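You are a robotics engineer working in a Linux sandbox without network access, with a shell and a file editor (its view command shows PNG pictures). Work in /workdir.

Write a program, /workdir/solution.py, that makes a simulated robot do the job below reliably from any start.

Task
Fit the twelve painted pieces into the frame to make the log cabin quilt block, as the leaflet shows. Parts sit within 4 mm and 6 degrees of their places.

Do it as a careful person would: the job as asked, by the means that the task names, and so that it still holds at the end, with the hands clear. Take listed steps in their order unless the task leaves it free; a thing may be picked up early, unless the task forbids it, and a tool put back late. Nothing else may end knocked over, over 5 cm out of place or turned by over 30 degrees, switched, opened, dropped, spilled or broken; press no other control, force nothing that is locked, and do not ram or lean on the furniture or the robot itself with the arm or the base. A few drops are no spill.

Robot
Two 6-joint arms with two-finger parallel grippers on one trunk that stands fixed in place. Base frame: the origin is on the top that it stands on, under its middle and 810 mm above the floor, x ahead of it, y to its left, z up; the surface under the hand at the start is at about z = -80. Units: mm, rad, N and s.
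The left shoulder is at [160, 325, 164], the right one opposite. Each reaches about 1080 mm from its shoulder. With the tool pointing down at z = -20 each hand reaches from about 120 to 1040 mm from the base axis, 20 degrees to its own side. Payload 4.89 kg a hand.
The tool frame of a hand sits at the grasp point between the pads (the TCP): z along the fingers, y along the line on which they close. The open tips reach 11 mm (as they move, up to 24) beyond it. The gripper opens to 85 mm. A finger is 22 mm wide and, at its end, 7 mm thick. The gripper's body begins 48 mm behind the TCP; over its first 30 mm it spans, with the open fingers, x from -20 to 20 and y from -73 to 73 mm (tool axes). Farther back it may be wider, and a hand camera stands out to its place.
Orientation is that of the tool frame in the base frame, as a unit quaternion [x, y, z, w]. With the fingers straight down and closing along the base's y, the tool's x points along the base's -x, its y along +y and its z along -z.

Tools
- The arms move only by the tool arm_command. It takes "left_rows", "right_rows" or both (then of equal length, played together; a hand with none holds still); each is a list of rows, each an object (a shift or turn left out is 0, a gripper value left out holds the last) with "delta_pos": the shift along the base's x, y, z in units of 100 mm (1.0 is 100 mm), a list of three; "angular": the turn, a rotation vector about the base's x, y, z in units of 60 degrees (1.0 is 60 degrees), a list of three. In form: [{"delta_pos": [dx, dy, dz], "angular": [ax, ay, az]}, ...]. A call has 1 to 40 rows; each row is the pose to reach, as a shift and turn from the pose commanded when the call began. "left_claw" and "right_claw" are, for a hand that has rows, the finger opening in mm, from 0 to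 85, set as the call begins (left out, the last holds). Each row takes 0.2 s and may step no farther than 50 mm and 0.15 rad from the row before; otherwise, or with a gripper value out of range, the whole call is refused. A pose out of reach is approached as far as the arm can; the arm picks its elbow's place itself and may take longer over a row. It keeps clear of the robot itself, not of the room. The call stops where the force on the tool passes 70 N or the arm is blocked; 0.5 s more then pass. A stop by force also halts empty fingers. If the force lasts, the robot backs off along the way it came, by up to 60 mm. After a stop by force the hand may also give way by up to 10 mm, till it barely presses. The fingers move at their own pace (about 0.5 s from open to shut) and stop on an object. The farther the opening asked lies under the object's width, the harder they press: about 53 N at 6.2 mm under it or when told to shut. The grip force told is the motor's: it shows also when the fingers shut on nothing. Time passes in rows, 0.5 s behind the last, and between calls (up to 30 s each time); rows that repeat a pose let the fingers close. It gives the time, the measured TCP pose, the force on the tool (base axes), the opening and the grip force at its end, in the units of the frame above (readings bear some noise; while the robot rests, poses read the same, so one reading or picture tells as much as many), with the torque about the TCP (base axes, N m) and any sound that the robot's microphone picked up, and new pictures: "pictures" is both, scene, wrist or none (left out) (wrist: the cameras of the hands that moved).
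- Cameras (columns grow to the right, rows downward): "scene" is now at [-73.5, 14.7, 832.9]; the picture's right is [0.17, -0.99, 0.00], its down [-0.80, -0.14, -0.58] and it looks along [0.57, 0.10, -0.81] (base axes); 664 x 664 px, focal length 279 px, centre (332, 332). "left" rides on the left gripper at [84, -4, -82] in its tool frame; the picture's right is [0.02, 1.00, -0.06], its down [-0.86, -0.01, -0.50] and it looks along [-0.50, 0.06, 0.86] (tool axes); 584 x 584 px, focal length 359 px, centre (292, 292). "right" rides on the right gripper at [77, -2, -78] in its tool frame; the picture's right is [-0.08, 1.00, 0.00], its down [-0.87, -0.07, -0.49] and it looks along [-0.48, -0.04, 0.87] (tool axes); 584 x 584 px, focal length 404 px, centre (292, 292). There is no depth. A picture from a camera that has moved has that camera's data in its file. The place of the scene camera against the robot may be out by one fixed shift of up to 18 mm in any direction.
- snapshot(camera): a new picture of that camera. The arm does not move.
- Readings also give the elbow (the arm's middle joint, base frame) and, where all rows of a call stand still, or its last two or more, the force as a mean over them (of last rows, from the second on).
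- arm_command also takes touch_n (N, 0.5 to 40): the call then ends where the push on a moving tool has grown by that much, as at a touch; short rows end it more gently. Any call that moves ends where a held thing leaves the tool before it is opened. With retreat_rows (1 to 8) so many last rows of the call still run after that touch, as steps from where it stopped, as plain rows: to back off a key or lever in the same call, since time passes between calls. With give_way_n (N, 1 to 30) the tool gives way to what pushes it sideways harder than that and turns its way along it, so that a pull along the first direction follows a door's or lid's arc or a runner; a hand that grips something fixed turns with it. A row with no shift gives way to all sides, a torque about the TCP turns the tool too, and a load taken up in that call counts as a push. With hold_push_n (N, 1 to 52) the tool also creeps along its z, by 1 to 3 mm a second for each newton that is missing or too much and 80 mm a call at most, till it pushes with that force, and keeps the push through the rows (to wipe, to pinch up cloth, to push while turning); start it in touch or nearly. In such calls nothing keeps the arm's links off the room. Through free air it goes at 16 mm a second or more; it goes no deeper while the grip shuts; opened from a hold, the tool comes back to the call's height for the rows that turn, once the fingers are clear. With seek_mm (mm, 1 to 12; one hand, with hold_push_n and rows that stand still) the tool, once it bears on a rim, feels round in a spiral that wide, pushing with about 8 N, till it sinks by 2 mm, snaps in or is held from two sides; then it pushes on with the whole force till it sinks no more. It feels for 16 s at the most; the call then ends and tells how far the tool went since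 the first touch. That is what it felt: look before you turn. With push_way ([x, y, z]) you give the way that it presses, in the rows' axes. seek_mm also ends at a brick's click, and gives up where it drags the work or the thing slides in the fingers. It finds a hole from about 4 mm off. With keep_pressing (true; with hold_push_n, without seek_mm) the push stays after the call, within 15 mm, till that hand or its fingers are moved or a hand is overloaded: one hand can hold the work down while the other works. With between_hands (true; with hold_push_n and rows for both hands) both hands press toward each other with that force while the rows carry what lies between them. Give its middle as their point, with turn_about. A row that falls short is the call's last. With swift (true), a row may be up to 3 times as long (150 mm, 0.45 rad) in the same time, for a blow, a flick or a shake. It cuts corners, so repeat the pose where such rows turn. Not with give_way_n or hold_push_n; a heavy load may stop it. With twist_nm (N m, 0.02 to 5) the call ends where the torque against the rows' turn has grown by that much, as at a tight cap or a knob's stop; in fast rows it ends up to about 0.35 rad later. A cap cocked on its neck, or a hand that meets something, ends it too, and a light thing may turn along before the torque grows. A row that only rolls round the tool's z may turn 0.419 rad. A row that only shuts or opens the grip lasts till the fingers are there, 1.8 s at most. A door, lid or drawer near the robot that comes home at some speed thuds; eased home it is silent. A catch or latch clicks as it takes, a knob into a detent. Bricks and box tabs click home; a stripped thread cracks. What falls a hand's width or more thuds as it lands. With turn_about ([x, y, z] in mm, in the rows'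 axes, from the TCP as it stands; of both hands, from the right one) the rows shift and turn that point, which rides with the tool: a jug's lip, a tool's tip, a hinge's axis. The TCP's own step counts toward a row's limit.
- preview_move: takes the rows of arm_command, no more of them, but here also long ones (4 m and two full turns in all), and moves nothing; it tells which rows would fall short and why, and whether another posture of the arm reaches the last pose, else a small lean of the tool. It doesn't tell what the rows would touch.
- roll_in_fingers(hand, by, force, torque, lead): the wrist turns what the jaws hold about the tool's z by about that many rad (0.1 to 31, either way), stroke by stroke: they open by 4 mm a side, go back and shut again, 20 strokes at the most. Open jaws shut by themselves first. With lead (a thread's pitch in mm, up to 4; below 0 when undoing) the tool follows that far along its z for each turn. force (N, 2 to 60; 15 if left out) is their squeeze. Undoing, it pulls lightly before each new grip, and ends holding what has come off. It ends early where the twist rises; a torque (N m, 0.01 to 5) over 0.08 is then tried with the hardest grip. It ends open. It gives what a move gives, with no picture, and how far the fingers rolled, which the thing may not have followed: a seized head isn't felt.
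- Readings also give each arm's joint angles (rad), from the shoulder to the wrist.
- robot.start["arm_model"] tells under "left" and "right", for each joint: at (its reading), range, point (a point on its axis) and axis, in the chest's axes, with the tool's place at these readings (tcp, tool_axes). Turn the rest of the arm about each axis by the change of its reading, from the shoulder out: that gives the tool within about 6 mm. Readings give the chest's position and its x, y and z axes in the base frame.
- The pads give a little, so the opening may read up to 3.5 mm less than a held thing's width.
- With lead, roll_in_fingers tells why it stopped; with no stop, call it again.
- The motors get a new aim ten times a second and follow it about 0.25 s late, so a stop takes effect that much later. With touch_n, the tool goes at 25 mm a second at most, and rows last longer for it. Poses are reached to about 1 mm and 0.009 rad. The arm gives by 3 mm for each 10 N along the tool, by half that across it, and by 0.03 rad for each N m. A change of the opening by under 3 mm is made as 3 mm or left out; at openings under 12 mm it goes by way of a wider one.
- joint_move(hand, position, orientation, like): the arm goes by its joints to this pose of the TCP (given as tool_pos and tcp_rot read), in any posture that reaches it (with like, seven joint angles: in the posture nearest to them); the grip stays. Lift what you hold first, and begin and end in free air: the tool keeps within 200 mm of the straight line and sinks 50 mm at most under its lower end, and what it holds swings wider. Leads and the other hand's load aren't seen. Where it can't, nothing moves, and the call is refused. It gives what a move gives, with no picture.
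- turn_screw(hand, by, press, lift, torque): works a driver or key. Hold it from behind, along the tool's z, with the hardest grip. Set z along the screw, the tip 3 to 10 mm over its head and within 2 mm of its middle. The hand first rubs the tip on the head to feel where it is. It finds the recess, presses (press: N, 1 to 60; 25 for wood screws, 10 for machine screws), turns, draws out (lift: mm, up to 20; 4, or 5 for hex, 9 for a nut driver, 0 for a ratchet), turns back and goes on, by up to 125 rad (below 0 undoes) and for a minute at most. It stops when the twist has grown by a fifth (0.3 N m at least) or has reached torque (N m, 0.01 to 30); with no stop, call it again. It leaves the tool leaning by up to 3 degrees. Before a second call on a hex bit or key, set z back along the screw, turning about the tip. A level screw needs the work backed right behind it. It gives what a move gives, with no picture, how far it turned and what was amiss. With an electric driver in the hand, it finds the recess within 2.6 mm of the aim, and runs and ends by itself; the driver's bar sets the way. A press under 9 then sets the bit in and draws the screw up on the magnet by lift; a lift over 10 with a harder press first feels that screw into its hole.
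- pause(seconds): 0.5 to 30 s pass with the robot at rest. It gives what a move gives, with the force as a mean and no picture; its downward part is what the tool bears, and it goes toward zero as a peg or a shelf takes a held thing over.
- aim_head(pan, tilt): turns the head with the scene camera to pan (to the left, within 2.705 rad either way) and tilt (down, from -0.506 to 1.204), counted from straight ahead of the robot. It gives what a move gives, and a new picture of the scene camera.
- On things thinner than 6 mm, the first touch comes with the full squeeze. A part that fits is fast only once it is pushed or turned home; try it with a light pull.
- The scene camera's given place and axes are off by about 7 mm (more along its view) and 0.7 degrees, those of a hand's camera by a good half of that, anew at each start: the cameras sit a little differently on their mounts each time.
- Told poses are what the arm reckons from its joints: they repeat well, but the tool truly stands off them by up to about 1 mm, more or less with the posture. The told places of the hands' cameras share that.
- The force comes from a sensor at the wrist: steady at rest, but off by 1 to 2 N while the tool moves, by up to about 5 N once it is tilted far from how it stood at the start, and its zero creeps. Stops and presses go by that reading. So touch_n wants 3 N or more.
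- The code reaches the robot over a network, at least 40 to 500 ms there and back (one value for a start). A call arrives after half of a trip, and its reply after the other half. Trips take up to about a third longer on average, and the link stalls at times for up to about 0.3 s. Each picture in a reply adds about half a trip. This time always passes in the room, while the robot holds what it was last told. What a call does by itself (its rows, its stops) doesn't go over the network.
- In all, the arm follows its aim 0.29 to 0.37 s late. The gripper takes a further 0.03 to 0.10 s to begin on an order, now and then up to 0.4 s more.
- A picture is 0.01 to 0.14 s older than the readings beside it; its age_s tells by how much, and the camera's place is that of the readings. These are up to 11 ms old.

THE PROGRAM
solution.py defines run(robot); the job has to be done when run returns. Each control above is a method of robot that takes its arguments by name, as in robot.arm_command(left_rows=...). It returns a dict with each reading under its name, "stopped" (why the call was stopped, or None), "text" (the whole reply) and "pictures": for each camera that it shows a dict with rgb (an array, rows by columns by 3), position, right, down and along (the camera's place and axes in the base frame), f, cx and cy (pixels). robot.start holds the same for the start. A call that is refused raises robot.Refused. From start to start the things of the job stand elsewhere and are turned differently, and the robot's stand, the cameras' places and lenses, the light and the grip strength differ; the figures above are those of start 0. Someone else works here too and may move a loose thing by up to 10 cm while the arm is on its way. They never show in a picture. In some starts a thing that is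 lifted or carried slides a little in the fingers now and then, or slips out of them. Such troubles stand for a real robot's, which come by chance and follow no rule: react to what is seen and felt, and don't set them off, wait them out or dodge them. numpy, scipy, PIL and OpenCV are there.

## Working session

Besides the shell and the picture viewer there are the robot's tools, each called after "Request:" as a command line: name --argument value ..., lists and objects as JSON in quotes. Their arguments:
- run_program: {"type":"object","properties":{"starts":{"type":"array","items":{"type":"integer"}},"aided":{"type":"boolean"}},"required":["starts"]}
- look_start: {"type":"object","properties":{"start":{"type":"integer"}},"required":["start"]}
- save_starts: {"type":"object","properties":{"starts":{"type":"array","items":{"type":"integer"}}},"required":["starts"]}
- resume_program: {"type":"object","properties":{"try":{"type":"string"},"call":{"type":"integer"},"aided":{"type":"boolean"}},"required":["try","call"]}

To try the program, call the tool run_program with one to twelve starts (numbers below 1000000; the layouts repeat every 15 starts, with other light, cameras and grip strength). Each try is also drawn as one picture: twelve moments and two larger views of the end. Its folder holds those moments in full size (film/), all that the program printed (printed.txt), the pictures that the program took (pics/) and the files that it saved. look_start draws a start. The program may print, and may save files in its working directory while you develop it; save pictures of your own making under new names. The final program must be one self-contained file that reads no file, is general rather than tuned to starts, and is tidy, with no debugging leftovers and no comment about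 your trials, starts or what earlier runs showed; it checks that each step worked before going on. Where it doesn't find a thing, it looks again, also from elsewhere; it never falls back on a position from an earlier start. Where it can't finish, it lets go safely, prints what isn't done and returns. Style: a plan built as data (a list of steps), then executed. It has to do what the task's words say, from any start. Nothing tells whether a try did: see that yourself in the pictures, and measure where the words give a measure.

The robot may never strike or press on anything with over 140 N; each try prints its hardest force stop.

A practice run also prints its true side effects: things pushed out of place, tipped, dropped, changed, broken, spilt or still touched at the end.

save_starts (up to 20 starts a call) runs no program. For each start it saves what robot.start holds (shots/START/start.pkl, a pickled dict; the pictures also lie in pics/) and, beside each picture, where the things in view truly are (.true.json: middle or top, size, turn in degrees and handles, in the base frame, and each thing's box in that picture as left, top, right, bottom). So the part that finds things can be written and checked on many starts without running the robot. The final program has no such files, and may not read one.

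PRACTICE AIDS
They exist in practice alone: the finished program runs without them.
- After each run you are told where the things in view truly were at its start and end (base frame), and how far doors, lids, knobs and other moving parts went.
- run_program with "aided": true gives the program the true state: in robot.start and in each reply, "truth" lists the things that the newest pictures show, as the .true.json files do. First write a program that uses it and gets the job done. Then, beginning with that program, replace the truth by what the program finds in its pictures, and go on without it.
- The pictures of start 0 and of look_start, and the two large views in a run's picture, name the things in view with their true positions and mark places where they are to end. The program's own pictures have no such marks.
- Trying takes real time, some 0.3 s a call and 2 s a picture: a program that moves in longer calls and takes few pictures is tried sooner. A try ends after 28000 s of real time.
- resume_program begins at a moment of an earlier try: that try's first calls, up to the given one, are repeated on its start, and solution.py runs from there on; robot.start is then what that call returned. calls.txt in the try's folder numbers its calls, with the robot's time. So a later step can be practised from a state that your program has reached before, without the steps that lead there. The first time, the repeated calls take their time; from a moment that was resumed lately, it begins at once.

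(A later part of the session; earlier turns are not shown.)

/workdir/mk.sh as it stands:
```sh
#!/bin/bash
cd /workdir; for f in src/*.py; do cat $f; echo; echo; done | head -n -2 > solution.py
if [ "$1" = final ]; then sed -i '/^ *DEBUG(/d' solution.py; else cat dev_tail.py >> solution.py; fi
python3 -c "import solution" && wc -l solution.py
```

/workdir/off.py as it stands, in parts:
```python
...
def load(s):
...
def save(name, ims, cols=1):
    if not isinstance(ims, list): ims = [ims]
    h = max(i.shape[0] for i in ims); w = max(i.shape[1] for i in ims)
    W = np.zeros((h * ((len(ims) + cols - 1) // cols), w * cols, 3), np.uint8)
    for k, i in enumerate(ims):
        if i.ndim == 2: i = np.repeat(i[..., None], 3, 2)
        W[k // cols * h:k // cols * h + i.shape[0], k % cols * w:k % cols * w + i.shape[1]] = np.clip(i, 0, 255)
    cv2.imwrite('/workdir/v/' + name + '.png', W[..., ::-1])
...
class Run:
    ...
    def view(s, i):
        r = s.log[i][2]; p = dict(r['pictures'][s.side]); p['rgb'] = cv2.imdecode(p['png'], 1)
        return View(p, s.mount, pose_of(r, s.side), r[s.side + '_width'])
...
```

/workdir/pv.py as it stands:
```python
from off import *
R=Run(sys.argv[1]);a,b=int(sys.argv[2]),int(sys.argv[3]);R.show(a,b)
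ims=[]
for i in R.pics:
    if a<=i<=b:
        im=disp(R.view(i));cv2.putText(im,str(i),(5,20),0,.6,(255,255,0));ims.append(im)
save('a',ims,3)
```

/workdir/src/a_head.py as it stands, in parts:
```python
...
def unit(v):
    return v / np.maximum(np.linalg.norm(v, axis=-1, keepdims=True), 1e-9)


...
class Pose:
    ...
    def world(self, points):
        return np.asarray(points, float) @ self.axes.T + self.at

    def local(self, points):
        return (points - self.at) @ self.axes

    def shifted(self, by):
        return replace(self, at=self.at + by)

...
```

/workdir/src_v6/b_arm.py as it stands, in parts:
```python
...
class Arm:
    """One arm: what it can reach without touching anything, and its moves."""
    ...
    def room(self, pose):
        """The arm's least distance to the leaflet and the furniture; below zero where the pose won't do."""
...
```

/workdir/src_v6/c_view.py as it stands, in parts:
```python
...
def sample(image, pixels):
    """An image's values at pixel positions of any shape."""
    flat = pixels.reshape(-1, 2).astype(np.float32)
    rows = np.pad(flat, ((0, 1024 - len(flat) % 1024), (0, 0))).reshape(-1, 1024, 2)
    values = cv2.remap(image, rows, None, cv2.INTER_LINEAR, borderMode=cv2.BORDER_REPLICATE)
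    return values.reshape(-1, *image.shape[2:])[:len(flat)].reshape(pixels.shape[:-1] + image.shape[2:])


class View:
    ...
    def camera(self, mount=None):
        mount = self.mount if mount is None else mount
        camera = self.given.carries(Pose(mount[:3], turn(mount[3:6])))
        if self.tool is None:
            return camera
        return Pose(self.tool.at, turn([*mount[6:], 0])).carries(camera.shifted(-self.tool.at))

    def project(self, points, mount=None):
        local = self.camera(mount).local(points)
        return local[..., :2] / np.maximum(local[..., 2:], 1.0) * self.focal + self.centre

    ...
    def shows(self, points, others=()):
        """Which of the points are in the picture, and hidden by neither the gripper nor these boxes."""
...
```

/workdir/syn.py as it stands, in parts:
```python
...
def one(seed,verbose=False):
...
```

View /workdir/runs/027_start85/film.png

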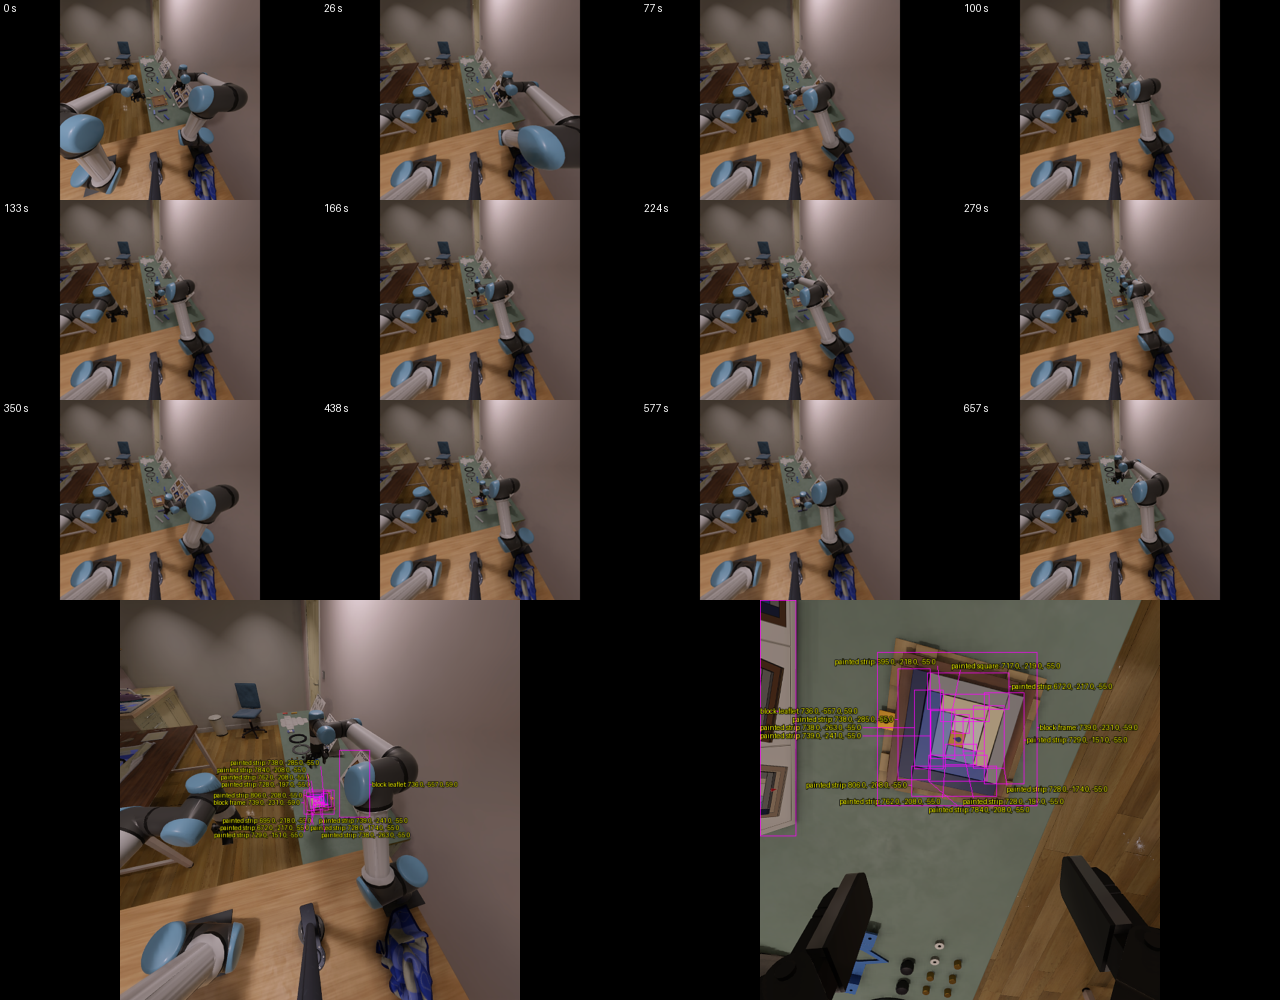

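```bash
cd /workdir && grep -n 'long navy' runs/027_start80/debug.txt | head; python3 pv.py 027_start80 188 219 | cut -c1-150; ls runs/027_start80/pics | tail -16; grep -h RESULT runs/0*/debug.txt | grep -c 180; grep -l 'tilts \[0, 180\]' runs/*/debug.txt
```

```text
93:[190] long navy strip [-144.58 -173.53  -10.79] 1.381 0.0 []
94:[200] long navy strip [ 237.82 -141.51  -13.69] 0.855 0.0 []
102:[215] long navy strip [ 1.08 -0.55  0.  ] 0.005 0.0 []
188 569.9 6 {'right_claw': 0.0} [-129.84  -48.17  165.48] [-1.65  1.14] [-0.4, 0.1, -0.2] 0.0 61.9  *
189 577.2 4 {'right_claw': 0.0} [-108.27  -29.71  167.48] [-1.75  0.97] [0.1, 0.9, -0.3] 0.0 62.4  *
190 579.2 5 {'right_claw': 0.0} [-143.4  -124.29  180.7 ] [  86.28 -323.86] [0.0, -1.0, 0.3] 0.0 62.2  *
191 583.3 8 {} [-145.92  -88.66   70.18] [-0.15  2.82] [-0.2, 1.1, 0.1] 0.0 61.5  
192 584.9 4 {'right_claw': 29.0} [-145.68  -89.14   35.58] [-0.15  2.82] [-0.2, 0.1, 0.4] 28.8 0.0  *
193 588.9 15 {'touch_n': 4.0} [-145.69  -89.04    5.48] [-0.15  2.82] [-0.4, 0.5, -0.1] 28.8 0.1  
194 590.7 4 {'right_claw': 14.8} [-145.69  -89.04    5.58] [-0.15  2.82] [-0.2, 0.0, -0.2] 18.7 30.1  
195 596.5 25 {} [237.   -54.39  37.84] [-505.88  683.7 ] [-0.8, 3.1, -0.2] 18.7 30.2  
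196 600.2 15 {'touch_n': 4.0} [236.65 -54.68   5.33] [-503.18  684.69] [-1.2, 3.1, 1.5] 18.7 29.9 stopped in row 15 (right hand): the force on the too
197 601.9 4 {'right_claw': 28.7} [236.65 -54.68   5.33] [-503.18  684.69] [-0.9, 3.2, 0.7] 28.8 0.0  
198 604.3 8 {} [222.76 -66.84  57.03] [-503.18  684.69] [-0.8, 2.9, 0.1] 28.8 0.1  
199 607.3 11 {'right_claw': 0.0} [300.18   4.93 163.98] [1.16 1.63] [0.1, 0.7, -0.3] 0.0 62.6  *
200 609.5 6 {'right_claw': 0.0} [189.46 -87.55 163.78] [-0.47  2.79] [-0.5, 0.2, 0.1] 0.0 62.2  *
201 616.4 23 {} [243.14 -69.23  65.78] [0.9  1.79] [-0.2, 0.4, 0.6] 0.0 62.5  
202 618.1 4 {'right_claw': 34.7} [243.19 -69.82  30.88] [0.9  1.79] [0.0, 0.4, 0.3] 34.8 0.0  *
203 622.0 15 {'touch_n': 4.0} [243.71 -69.98   0.58] [0.9  1.79] [-0.1, 0.6, 0.7] 34.8 0.1  
204 623.8 4 {'right_claw': 20.5} [243.71 -69.98   0.68] [0.9  1.79] [0.2, 0.8, 0.4] 24.9 29.8  
205 628.7 20 {} [ 7.53 84.4  42.58] [-4.08 -1.83] [-0.3, 0.5, -0.7] 24.9 29.9  *
206 631.8 10 {'touch_n': 4.0} [ 7.35 84.18 25.08] [-4.08 -1.83] [0.1, 0.2, 0.0] 24.9 29.6  
207 634.6 10 {'touch_n': 4.0} [ 7.44 74.6  24.68] [-2.    0.09] [-0.2, -0.9, -0.5] 24.9 30.2 stopped in row 10 (right hand): the force on the tool cha
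208 636.8 7 {} [ 4.54 74.64 22.1 ] [-10.01 -45.6 ] [-0.1, 0.2, -0.6] 24.9 29.6  
209 639.8 11 {'touch_n': 4.0} [ 9.86 74.75 22.11] [-12.14 -49.52] [2.6, -1.5, 0.3] 24.9 30.0  
210 641.0 2 {} [ 9.44 74.45 21.28] [ -4.96 -21.8 ] [1.7, -0.1, -0.4] 24.9 29.6  
211 643.7 14 {'touch_n': 4.0} [ 9.26 74.51 19.18] [-4.17 -3.82] [-0.1, 0.7, 0.6] 24.9 29.5 stopped in row 10 (right hand): the force on the tool chang
212 645.5 4 {'right_claw': 32.9} [ 9.36 74.52 19.18] [-4.17 -3.82] [-0.1, 0.6, 0.0] 32.8 0.0  
213 647.9 8 {} [ 9.54 74.74 78.88] [-4.17 -3.82] [0.5, 0.5, -0.1] 32.8 0.0  
214 649.9 6 {'right_claw': 0.0} [ 10.56   1.18 174.98] [-1.2   4.31] [0.4, 0.6, 0.0] 0.0 62.3  *
215 652.0 6 {'right_claw': 0.0} [ 14.67 145.34 175.38] [0.76 3.93] [0.1, 0.9, 0.6] 0.0 62.1  *
216 657.4 8 {'right_claw': 0.0} [ 38.47 -72.25 187.58] [2.34 7.91] [0.6, 0.3, 0.0] 0.0 62.2  *
217 659.5 6 {'right_claw': 0.0} [ -3.32  73.01 187.58] [-0.09 -2.  ] [-0.1, 0.8, -0.1] 0.0 61.9  *
218 663.5 6 {'right_claw': 85.0} [  0.49  -0.18 308.38] [1.77 2.2 ] [0.5, 0.3, -0.3] 84.7 0.1  
242_right.json
242_right.png
245_right.json
245_right.png
248_right.json
248_right.png
257_right.json
257_right.png
259_right.json
259_right.png
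260_right.json
260_right.png
261_right.json
261_right.png
263_scene.json
263_scene.png
18
runs/017_start16/debug.txt
runs/017_start17/debug.txt
runs/017_start26/debug.txt
runs/017_start29/debug.txt
runs/018_start18/debug.txt
runs/019_start31/debug.txt
runs/019_start35/debug.txt
runs/019_start36/debug.txt
runs/019_start42/debug.txt
runs/020_start33/debug.txt
runs/021_start32/debug.txt
runs/021_start50/debug.txt
runs/022_start50/debug.txt
runs/026_start59/debug.txt
runs/026_start65/debug.txt
runs/026_start68/debug.txt
runs/027_start80/debug.txtTraceback (most recent call last):
  File "/workdir/pv.py", line 2, in <module>
    R=Run(sys.argv[1]);a,b=int(sys.argv[2]),int(sys.argv[3]);R.show(a,b)
                                                             ~~~~~~^^^^^
  File "/workdir/off.py", line 77, in show
    print(i, r['time_s'], len(k.get(s.side + '_rows', [])), {a: round(b, 1) for a, b in k.items() if isinstance(b, float)}, s.frame.local(s.pose(i).world([0, 0, 23.7])), yaw_and_lean(s.pose(i).axes)[1][:2] * 1e3, r[s.side + '_contact_force'], r[s.side + '_width'], r[s.side + '_finger_force'], (r['stopped'] or '')[:70], '*' * len(r['pictures']))
             ~^^^^^^^^^^
KeyError: 'time_s'
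```

```bash
cd /workdir && python3 - <<'EOF'
import pickle, cv2, numpy as np
L=pickle.load(open('runs/027_start80/log.pkl','rb'))
ims=[cv2.imdecode(L[i][2]['pictures']['right']['png'],1)[...,::-1] for i in (189,190,192,199,200,216)]
ims=[np.clip(im*(230/np.percentile(im,99)),0,255).astype(np.uint8) for im in ims]
cv2.imwrite('v/side80.png',np.vstack([np.hstack(ims[:3]),np.hstack(ims[3:])]))
print([ (t['name'],t['tilt'],t['size']) for t in L[0][2]['truth']])
EOF
```

```text
[('painted square', 0, [25.0, 25.0, 19.0]), ('painted strip', 0, [50.0, 25.0, 19.0]), ('painted strip', 0, [50.0, 25.0, 19.0]), ('painted strip', 0, [75.0, 25.0, 19.0]), ('painted strip', 0, [75.0, 25.0, 19.0]), ('painted strip', 0, [101.0, 25.0, 19.0]), ('painted strip', 0, [101.0, 25.0, 19.0]), ('painted strip', 0, [126.0, 25.0, 19.0]), ('painted strip', 0, [126.0, 25.0, 19.0]), ('painted strip', 0, [151.0, 25.0, 19.0]), ('painted strip', 0, [151.0, 25.0, 19.0]), ('painted strip', 90, [176.0, 25.0, 19.0]), ('block leaflet', 0, [399.0, 183.0, 252.0])]
```

View /workdir/v/side80.png

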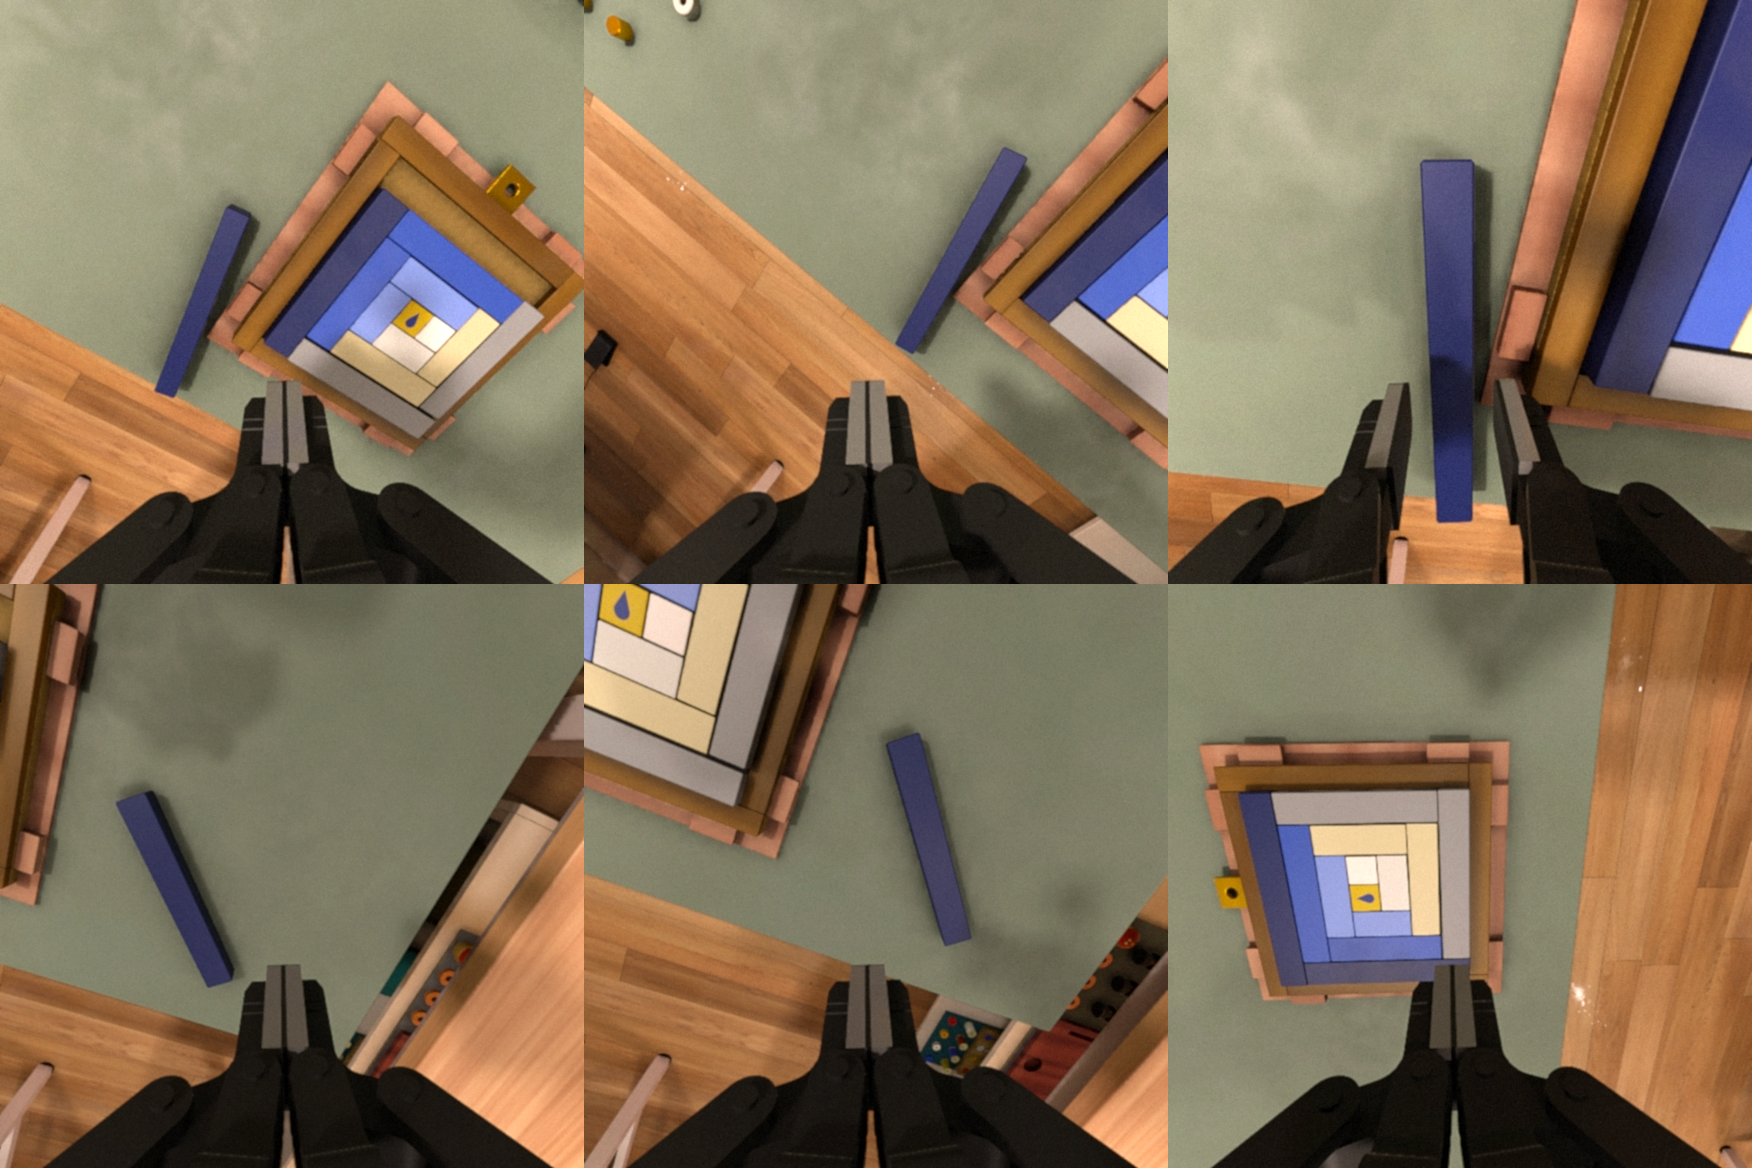

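```bash
cd /workdir && sed -n 1,80p off.py | cut -c1-220
```

```text
import glob, pickle, os, re, sys
def load_src(g):
    for f in sorted(glob.glob('/workdir/src/*.py')): exec(compile(open(f).read(), f, 'exec'), g)
load_src(globals())
np.set_printoptions(precision=2, suppress=True, linewidth=170)
RUNS = {int(re.search(r'start(\d+)', d).group(1)): d for d in sorted(glob.glob('/workdir/runs/00[89]*') + glob.glob('/workdir/runs/010*'))}
def pose_of(r, side): return Pose(np.array(r[side+'_tool_pos']), Rotation.from_quat(r[side+'_tcp_rot']).as_matrix())
def load(s):
    log = pickle.load(open((RUNS[s] if s in RUNS else s) + '/log.pkl', 'rb'))
    side = [list(r['pictures'])[0] for n, k, r in log[1:] if r['pictures']][0]
    mount = np.zeros(8)
    views = [View(r['pictures'][side], mount, pose_of(r, side), r[side+'_width']) for n, k, r in log[1:] if side in r['pictures']]
    top = [pose_of(r, side).at[2] - 23.7 for n, k, r in log[1:] if 'touch_n' in k][0]
    truth = {}
    for n, k, r in log:
        for t in r.get('truth') or []:
            truth[(t['name'], tuple(t.get('centre', t.get('top', ()))))] = t
    return log, side, mount, views, top, list(truth.values())
def disp(v, gain=1.3, z=1):
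    im = np.clip(v.rgb * gain, 0, 255).astype(np.uint8)
    return cv2.resize(im, None, fx=z, fy=z, interpolation=cv2.INTER_CUBIC) if z != 1 else im.copy()
def dots(im, px, col, z=1, r=1):
    for p in px.reshape(-1, 2): cv2.circle(im, tuple(np.round(((p + .5) * z - .5) * 16).astype(int)), r * 12, col, -1, cv2.LINE_AA, 4)
def lines(im, px, col, z=1, closed=True):
    cv2.polylines(im, [np.round(((np.clip(px, -3000, 3000) + .5) * z - .5) * 16).astype(np.int32)], closed, col, 1, cv2.LINE_AA, 4)
def save(name, ims, cols=1):
    if not isinstance(ims, list): ims = [ims]
    h = max(i.shape[0] for i in ims); w = max(i.shape[1] for i in ims)
    W = np.zeros((h * ((len(ims) + cols - 1) // cols), w * cols, 3), np.uint8)
    for k, i in enumerate(ims):
        if i.ndim == 2: i = np.repeat(i[..., None], 3, 2)
        W[k // cols * h:k // cols * h + i.shape[0], k % cols * w:k % cols * w + i.shape[1]] = np.clip(i, 0, 255)
    cv2.imwrite('/workdir/v/' + name + '.png', W[..., ::-1])
def fitted(s):
    log, side, mount, V, top, truth = load(s)
    at, axes, k, m = pickle.load(open('/workdir/fits.pkl', 'rb'))[s]
    mount[:] = m
    return log, side, mount, V, truth, Frame(at, axes, k)
def true_boxes(truth, k):
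    """truth boxes with piece index (by length, order within the same length is by list order and not known)"""
    out = []
    for t in truth:
        if t['name'].startswith('painted'):
            n = round(t['size'][0] / k / 24)
            half = np.array([24 * n - .5, 23.5, 18]) * k / 2
            if 60 < t['tilt'] < 120: half = half[[0, 2, 1]]
            out.append((n, Box(np.array(t['centre']), turn(UP * np.radians(t['yaw'])), half), t['tilt']))
    return out
def draw_box(im, v, b, col, z=1, label=None):
    q = np.array([[-1,-1,1],[1,-1,1],[1,1,1],[-1,1,1]])
    lines(im, v.project(b.world(q * b.half)), col, z)
    if label: cv2.putText(im, label, tuple((v.project(b.top) * z).astype(int)), 0, .4, (255,255,0), 1)
def true_k(truth, k0):
    ks = np.arange(k0 - .02, k0 + .02, .0001); ok = np.ones(len(ks), bool)
    for t in truth:
        if t['name'].startswith('painted'):
            n = round(t['size'][0] / k0 / 24); nom = [24 * n - .5, 23.5, 18]
        elif t['name'] == 'block frame': nom = [204, 230]
        else: continue
        for a, b in zip(nom, t['size']): ok &= np.abs(a * ks - b) <= .51
    return ks[ok].mean(), np.ptp(ks[ok]) / 2
DEBUG = lambda *a: None
class Run:
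    def __init__(s, d):
        d = sorted(glob.glob(f'/workdir/runs/{d}*'))[-1] if not os.path.isdir(f'/workdir/runs/{d}') else f'/workdir/runs/{d}'
        s.dir = d; s.log = pickle.load(open(d + '/log.pkl', 'rb')); st = pickle.load(open(d + '/state.pkl', 'rb'))
        s.frame = Frame(*st['frame']); s.mount = st['mount']; s.tint = st['tint']; s.side = st['side']; s.leaflet = Box(*st['leaflet'])
        s.seated = {PIECES[i]: Box(*b) for i, b in st['seated'].items()}; s.places = {PIECES[i]: Box(*b) for i, b in st['places'].items()}
        s.pics = [i for i, (n, k, r) in enumerate(s.log) if s.side in r['pictures']]
    def view(s, i):
        r = s.log[i][2]; p = dict(r['pictures'][s.side]); p['rgb'] = cv2.imdecode(p['png'], 1)
        return View(p, s.mount, pose_of(r, s.side), r[s.side + '_width'])
    def pose(s, i): return pose_of(s.log[i][2], s.side)
    def show(s, a, b):
        for i in range(a, b + 1):
            n, k, r = s.log[i]
            print(i, r['time_s'], len(k.get(s.side + '_rows', [])), {a: round(b, 1) for a, b in k.items() if isinstance(b, float)}, s.frame.local(s.pose(i).world([0, 0, 23.7])), yaw_and_lean(s.pose(i).axes)[1][:2] * 1e3,
    def at(s, i):
        """state before the inspect whose pictures come at or just before call i"""
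        H = pickle.load(open(s.dir + '/state.pkl', 'rb'))['history']; j = max(k for k in H if k <= i); st = H[j]
```

```bash
cd /workdir && cat > t60.py <<'EOF'
from off import *
ims=[]
for d in sorted(glob.glob('runs/026_*')+glob.glob('runs/027_*'))+['runs/021_start54','runs/020_start43']:
    R=Run(os.path.basename(d)); lf=R.leaflet
    xs=np.linspace(-1.03,1.03,440)*lf.half[0]; ys=np.linspace(1.03,-1.03,316)*lf.half[1]
    X,Y=np.meshgrid(xs,ys); pts=lf.world(np.stack([X,Y,np.full_like(X,lf.half[2])],-1))
    best=np.zeros(X.shape); im=np.zeros(X.shape+(3,))
    for i in R.pics[:10]+R.pics[-1:]:
        v=R.view(i); ray=v.camera().at-pts; q=v.shows(pts)*np.maximum(unit(ray)@lf.axes[:,2],0)/np.linalg.norm(ray,axis=-1)*(v.camera().local(pts)[...,2]>30)
        m=q>best; best[m]=q[m]; im[m]=sample(v.rgb,v.project(pts))[m]
    im=np.clip(im*235/np.percentile(im,95),0,255).astype(np.uint8); cv2.putText(im,d[-7:],(3,14),0,.5,(255,255,0),1); ims.append(im)
save('leaflets',ims,4)
EOF
python3 t60.py
```

```text
Traceback (most recent call last):
  File "/workdir/t60.py", line 9, in <module>
    v=R.view(i); ray=v.camera().at-pts; q=v.shows(pts)*np.maximum(unit(ray)@lf.axes[:,2],0)/np.linalg.norm(ray,axis=-1)*(v.camera().local(pts)[...,2]>30)
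  File "/workdir/off.py", line 71, in view
    r = s.log[i][2]; p = dict(r['pictures'][s.side]); p['rgb'] = cv2.imdecode(p['png'], 1)
                                                                              ~^^^^^^^
KeyError: 'png'
```

View /workdir/v/leaflets.png

```text
The path /workdir/v/leaflets.png does not exist. Please provide a valid path.
```

```bash
cd /workdir && sed -i 's/R.pics\[:10\]/R.pics[1:11]/' t60.py && python3 t60.py
```

```text
(no output)
```

View /workdir/v/leaflets.png

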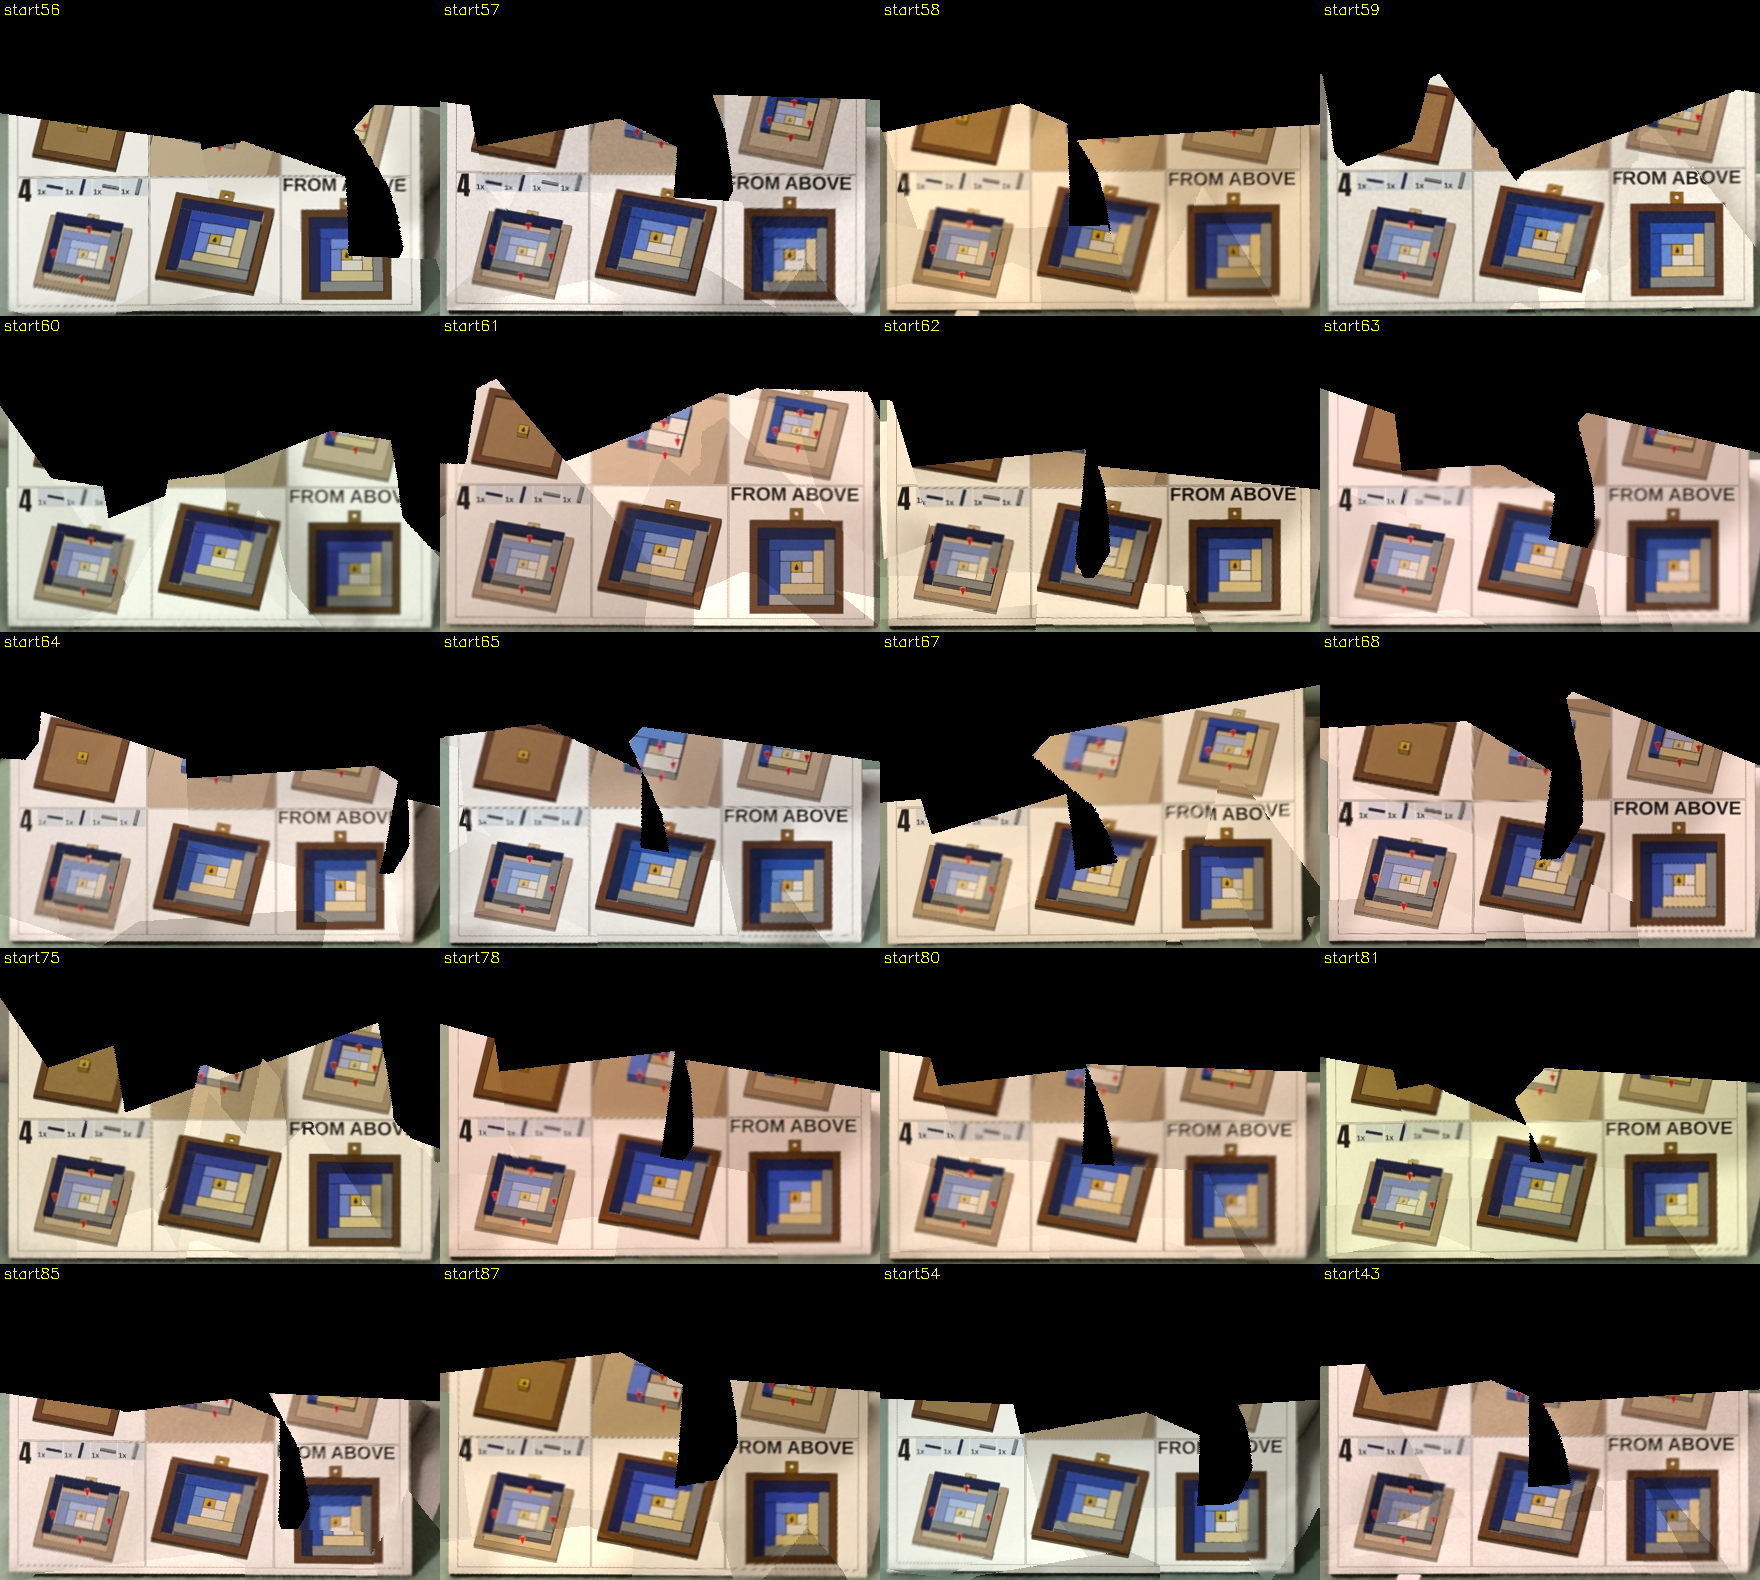

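```bash
cd /workdir && cat > t61.py <<'EOF'
import syn2, syn
from syn import *
_r=Arm.route
def route(s,start,goal,hub,step):
    ps=_r(s,start,goal,hub,step)
    bad=[i for i,p in enumerate(ps) if s.room(p)<0]
    if bad:
        p=ps[bad[0]]; inward=unit((s.base-p.at)*[1,1,0])
        print(len(ps),bad,'needs mm inward:',next((d for d in np.arange(0,10,.25) if s.room(p.shifted(d*inward))>=0),None), 'radius',np.linalg.norm((p.at-s.base)[:2]).round(),'room start',s.room(start))
    return ps
Arm.route=route
for k in (4,7,11): print(one(k))
EOF
python3 t61.py
```

```text
(4, 4, 'ok', 2, {'NEG follow<travel<pick -1.00': 1}, {'6 [5] needs mm inward: 0.75 radius 916.0 room start 38.25671352075648': 1})
(7, 7, 'ok', 3, {'NEG follow<travel<pick -1.00': 1}, {'21 [20] needs mm inward: 0.25 radius 916.0 room start 92.09999999999991': 1})
(11, 11, 'ok', 3, {'NEG follow<travel<pick -1.00': 1}, {'4 [3] needs mm inward: 0.5 radius 916.0 room start 91.89999999999964': 1})
```

```bash
cd /workdir && ./mk.sh final && grep -n -i 'debug\|truth\|pickle\|open(\|INJECT' solution.py; awk 'length>120' solution.py | wc -l; md5sum solution.py; cp solution.py final_1.py; ls runs/027_start85; ls runs | sed 's/.*start//' | sort -n | uniq | tr '\n' ' '
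```

```text
1614 solution.py
0
52e767561470ff00994617b62778941f  solution.py
calls.txt
debug.txt
film
film.png
log.pkl
pics
printed.txt
solution.py
state.pkl
0 1 5 6 10 15 16 17 18 19 20 21 22 23 24 25 26 27 28 29 30 31 32 33 34 35 36 37 38 39 40 41 42 43 44 45 46 47 48 49 50 51 52 53 54 55 56 57 58 59 60 61 62 63 64 65 67 68 75 78 80 81 85 87 
```

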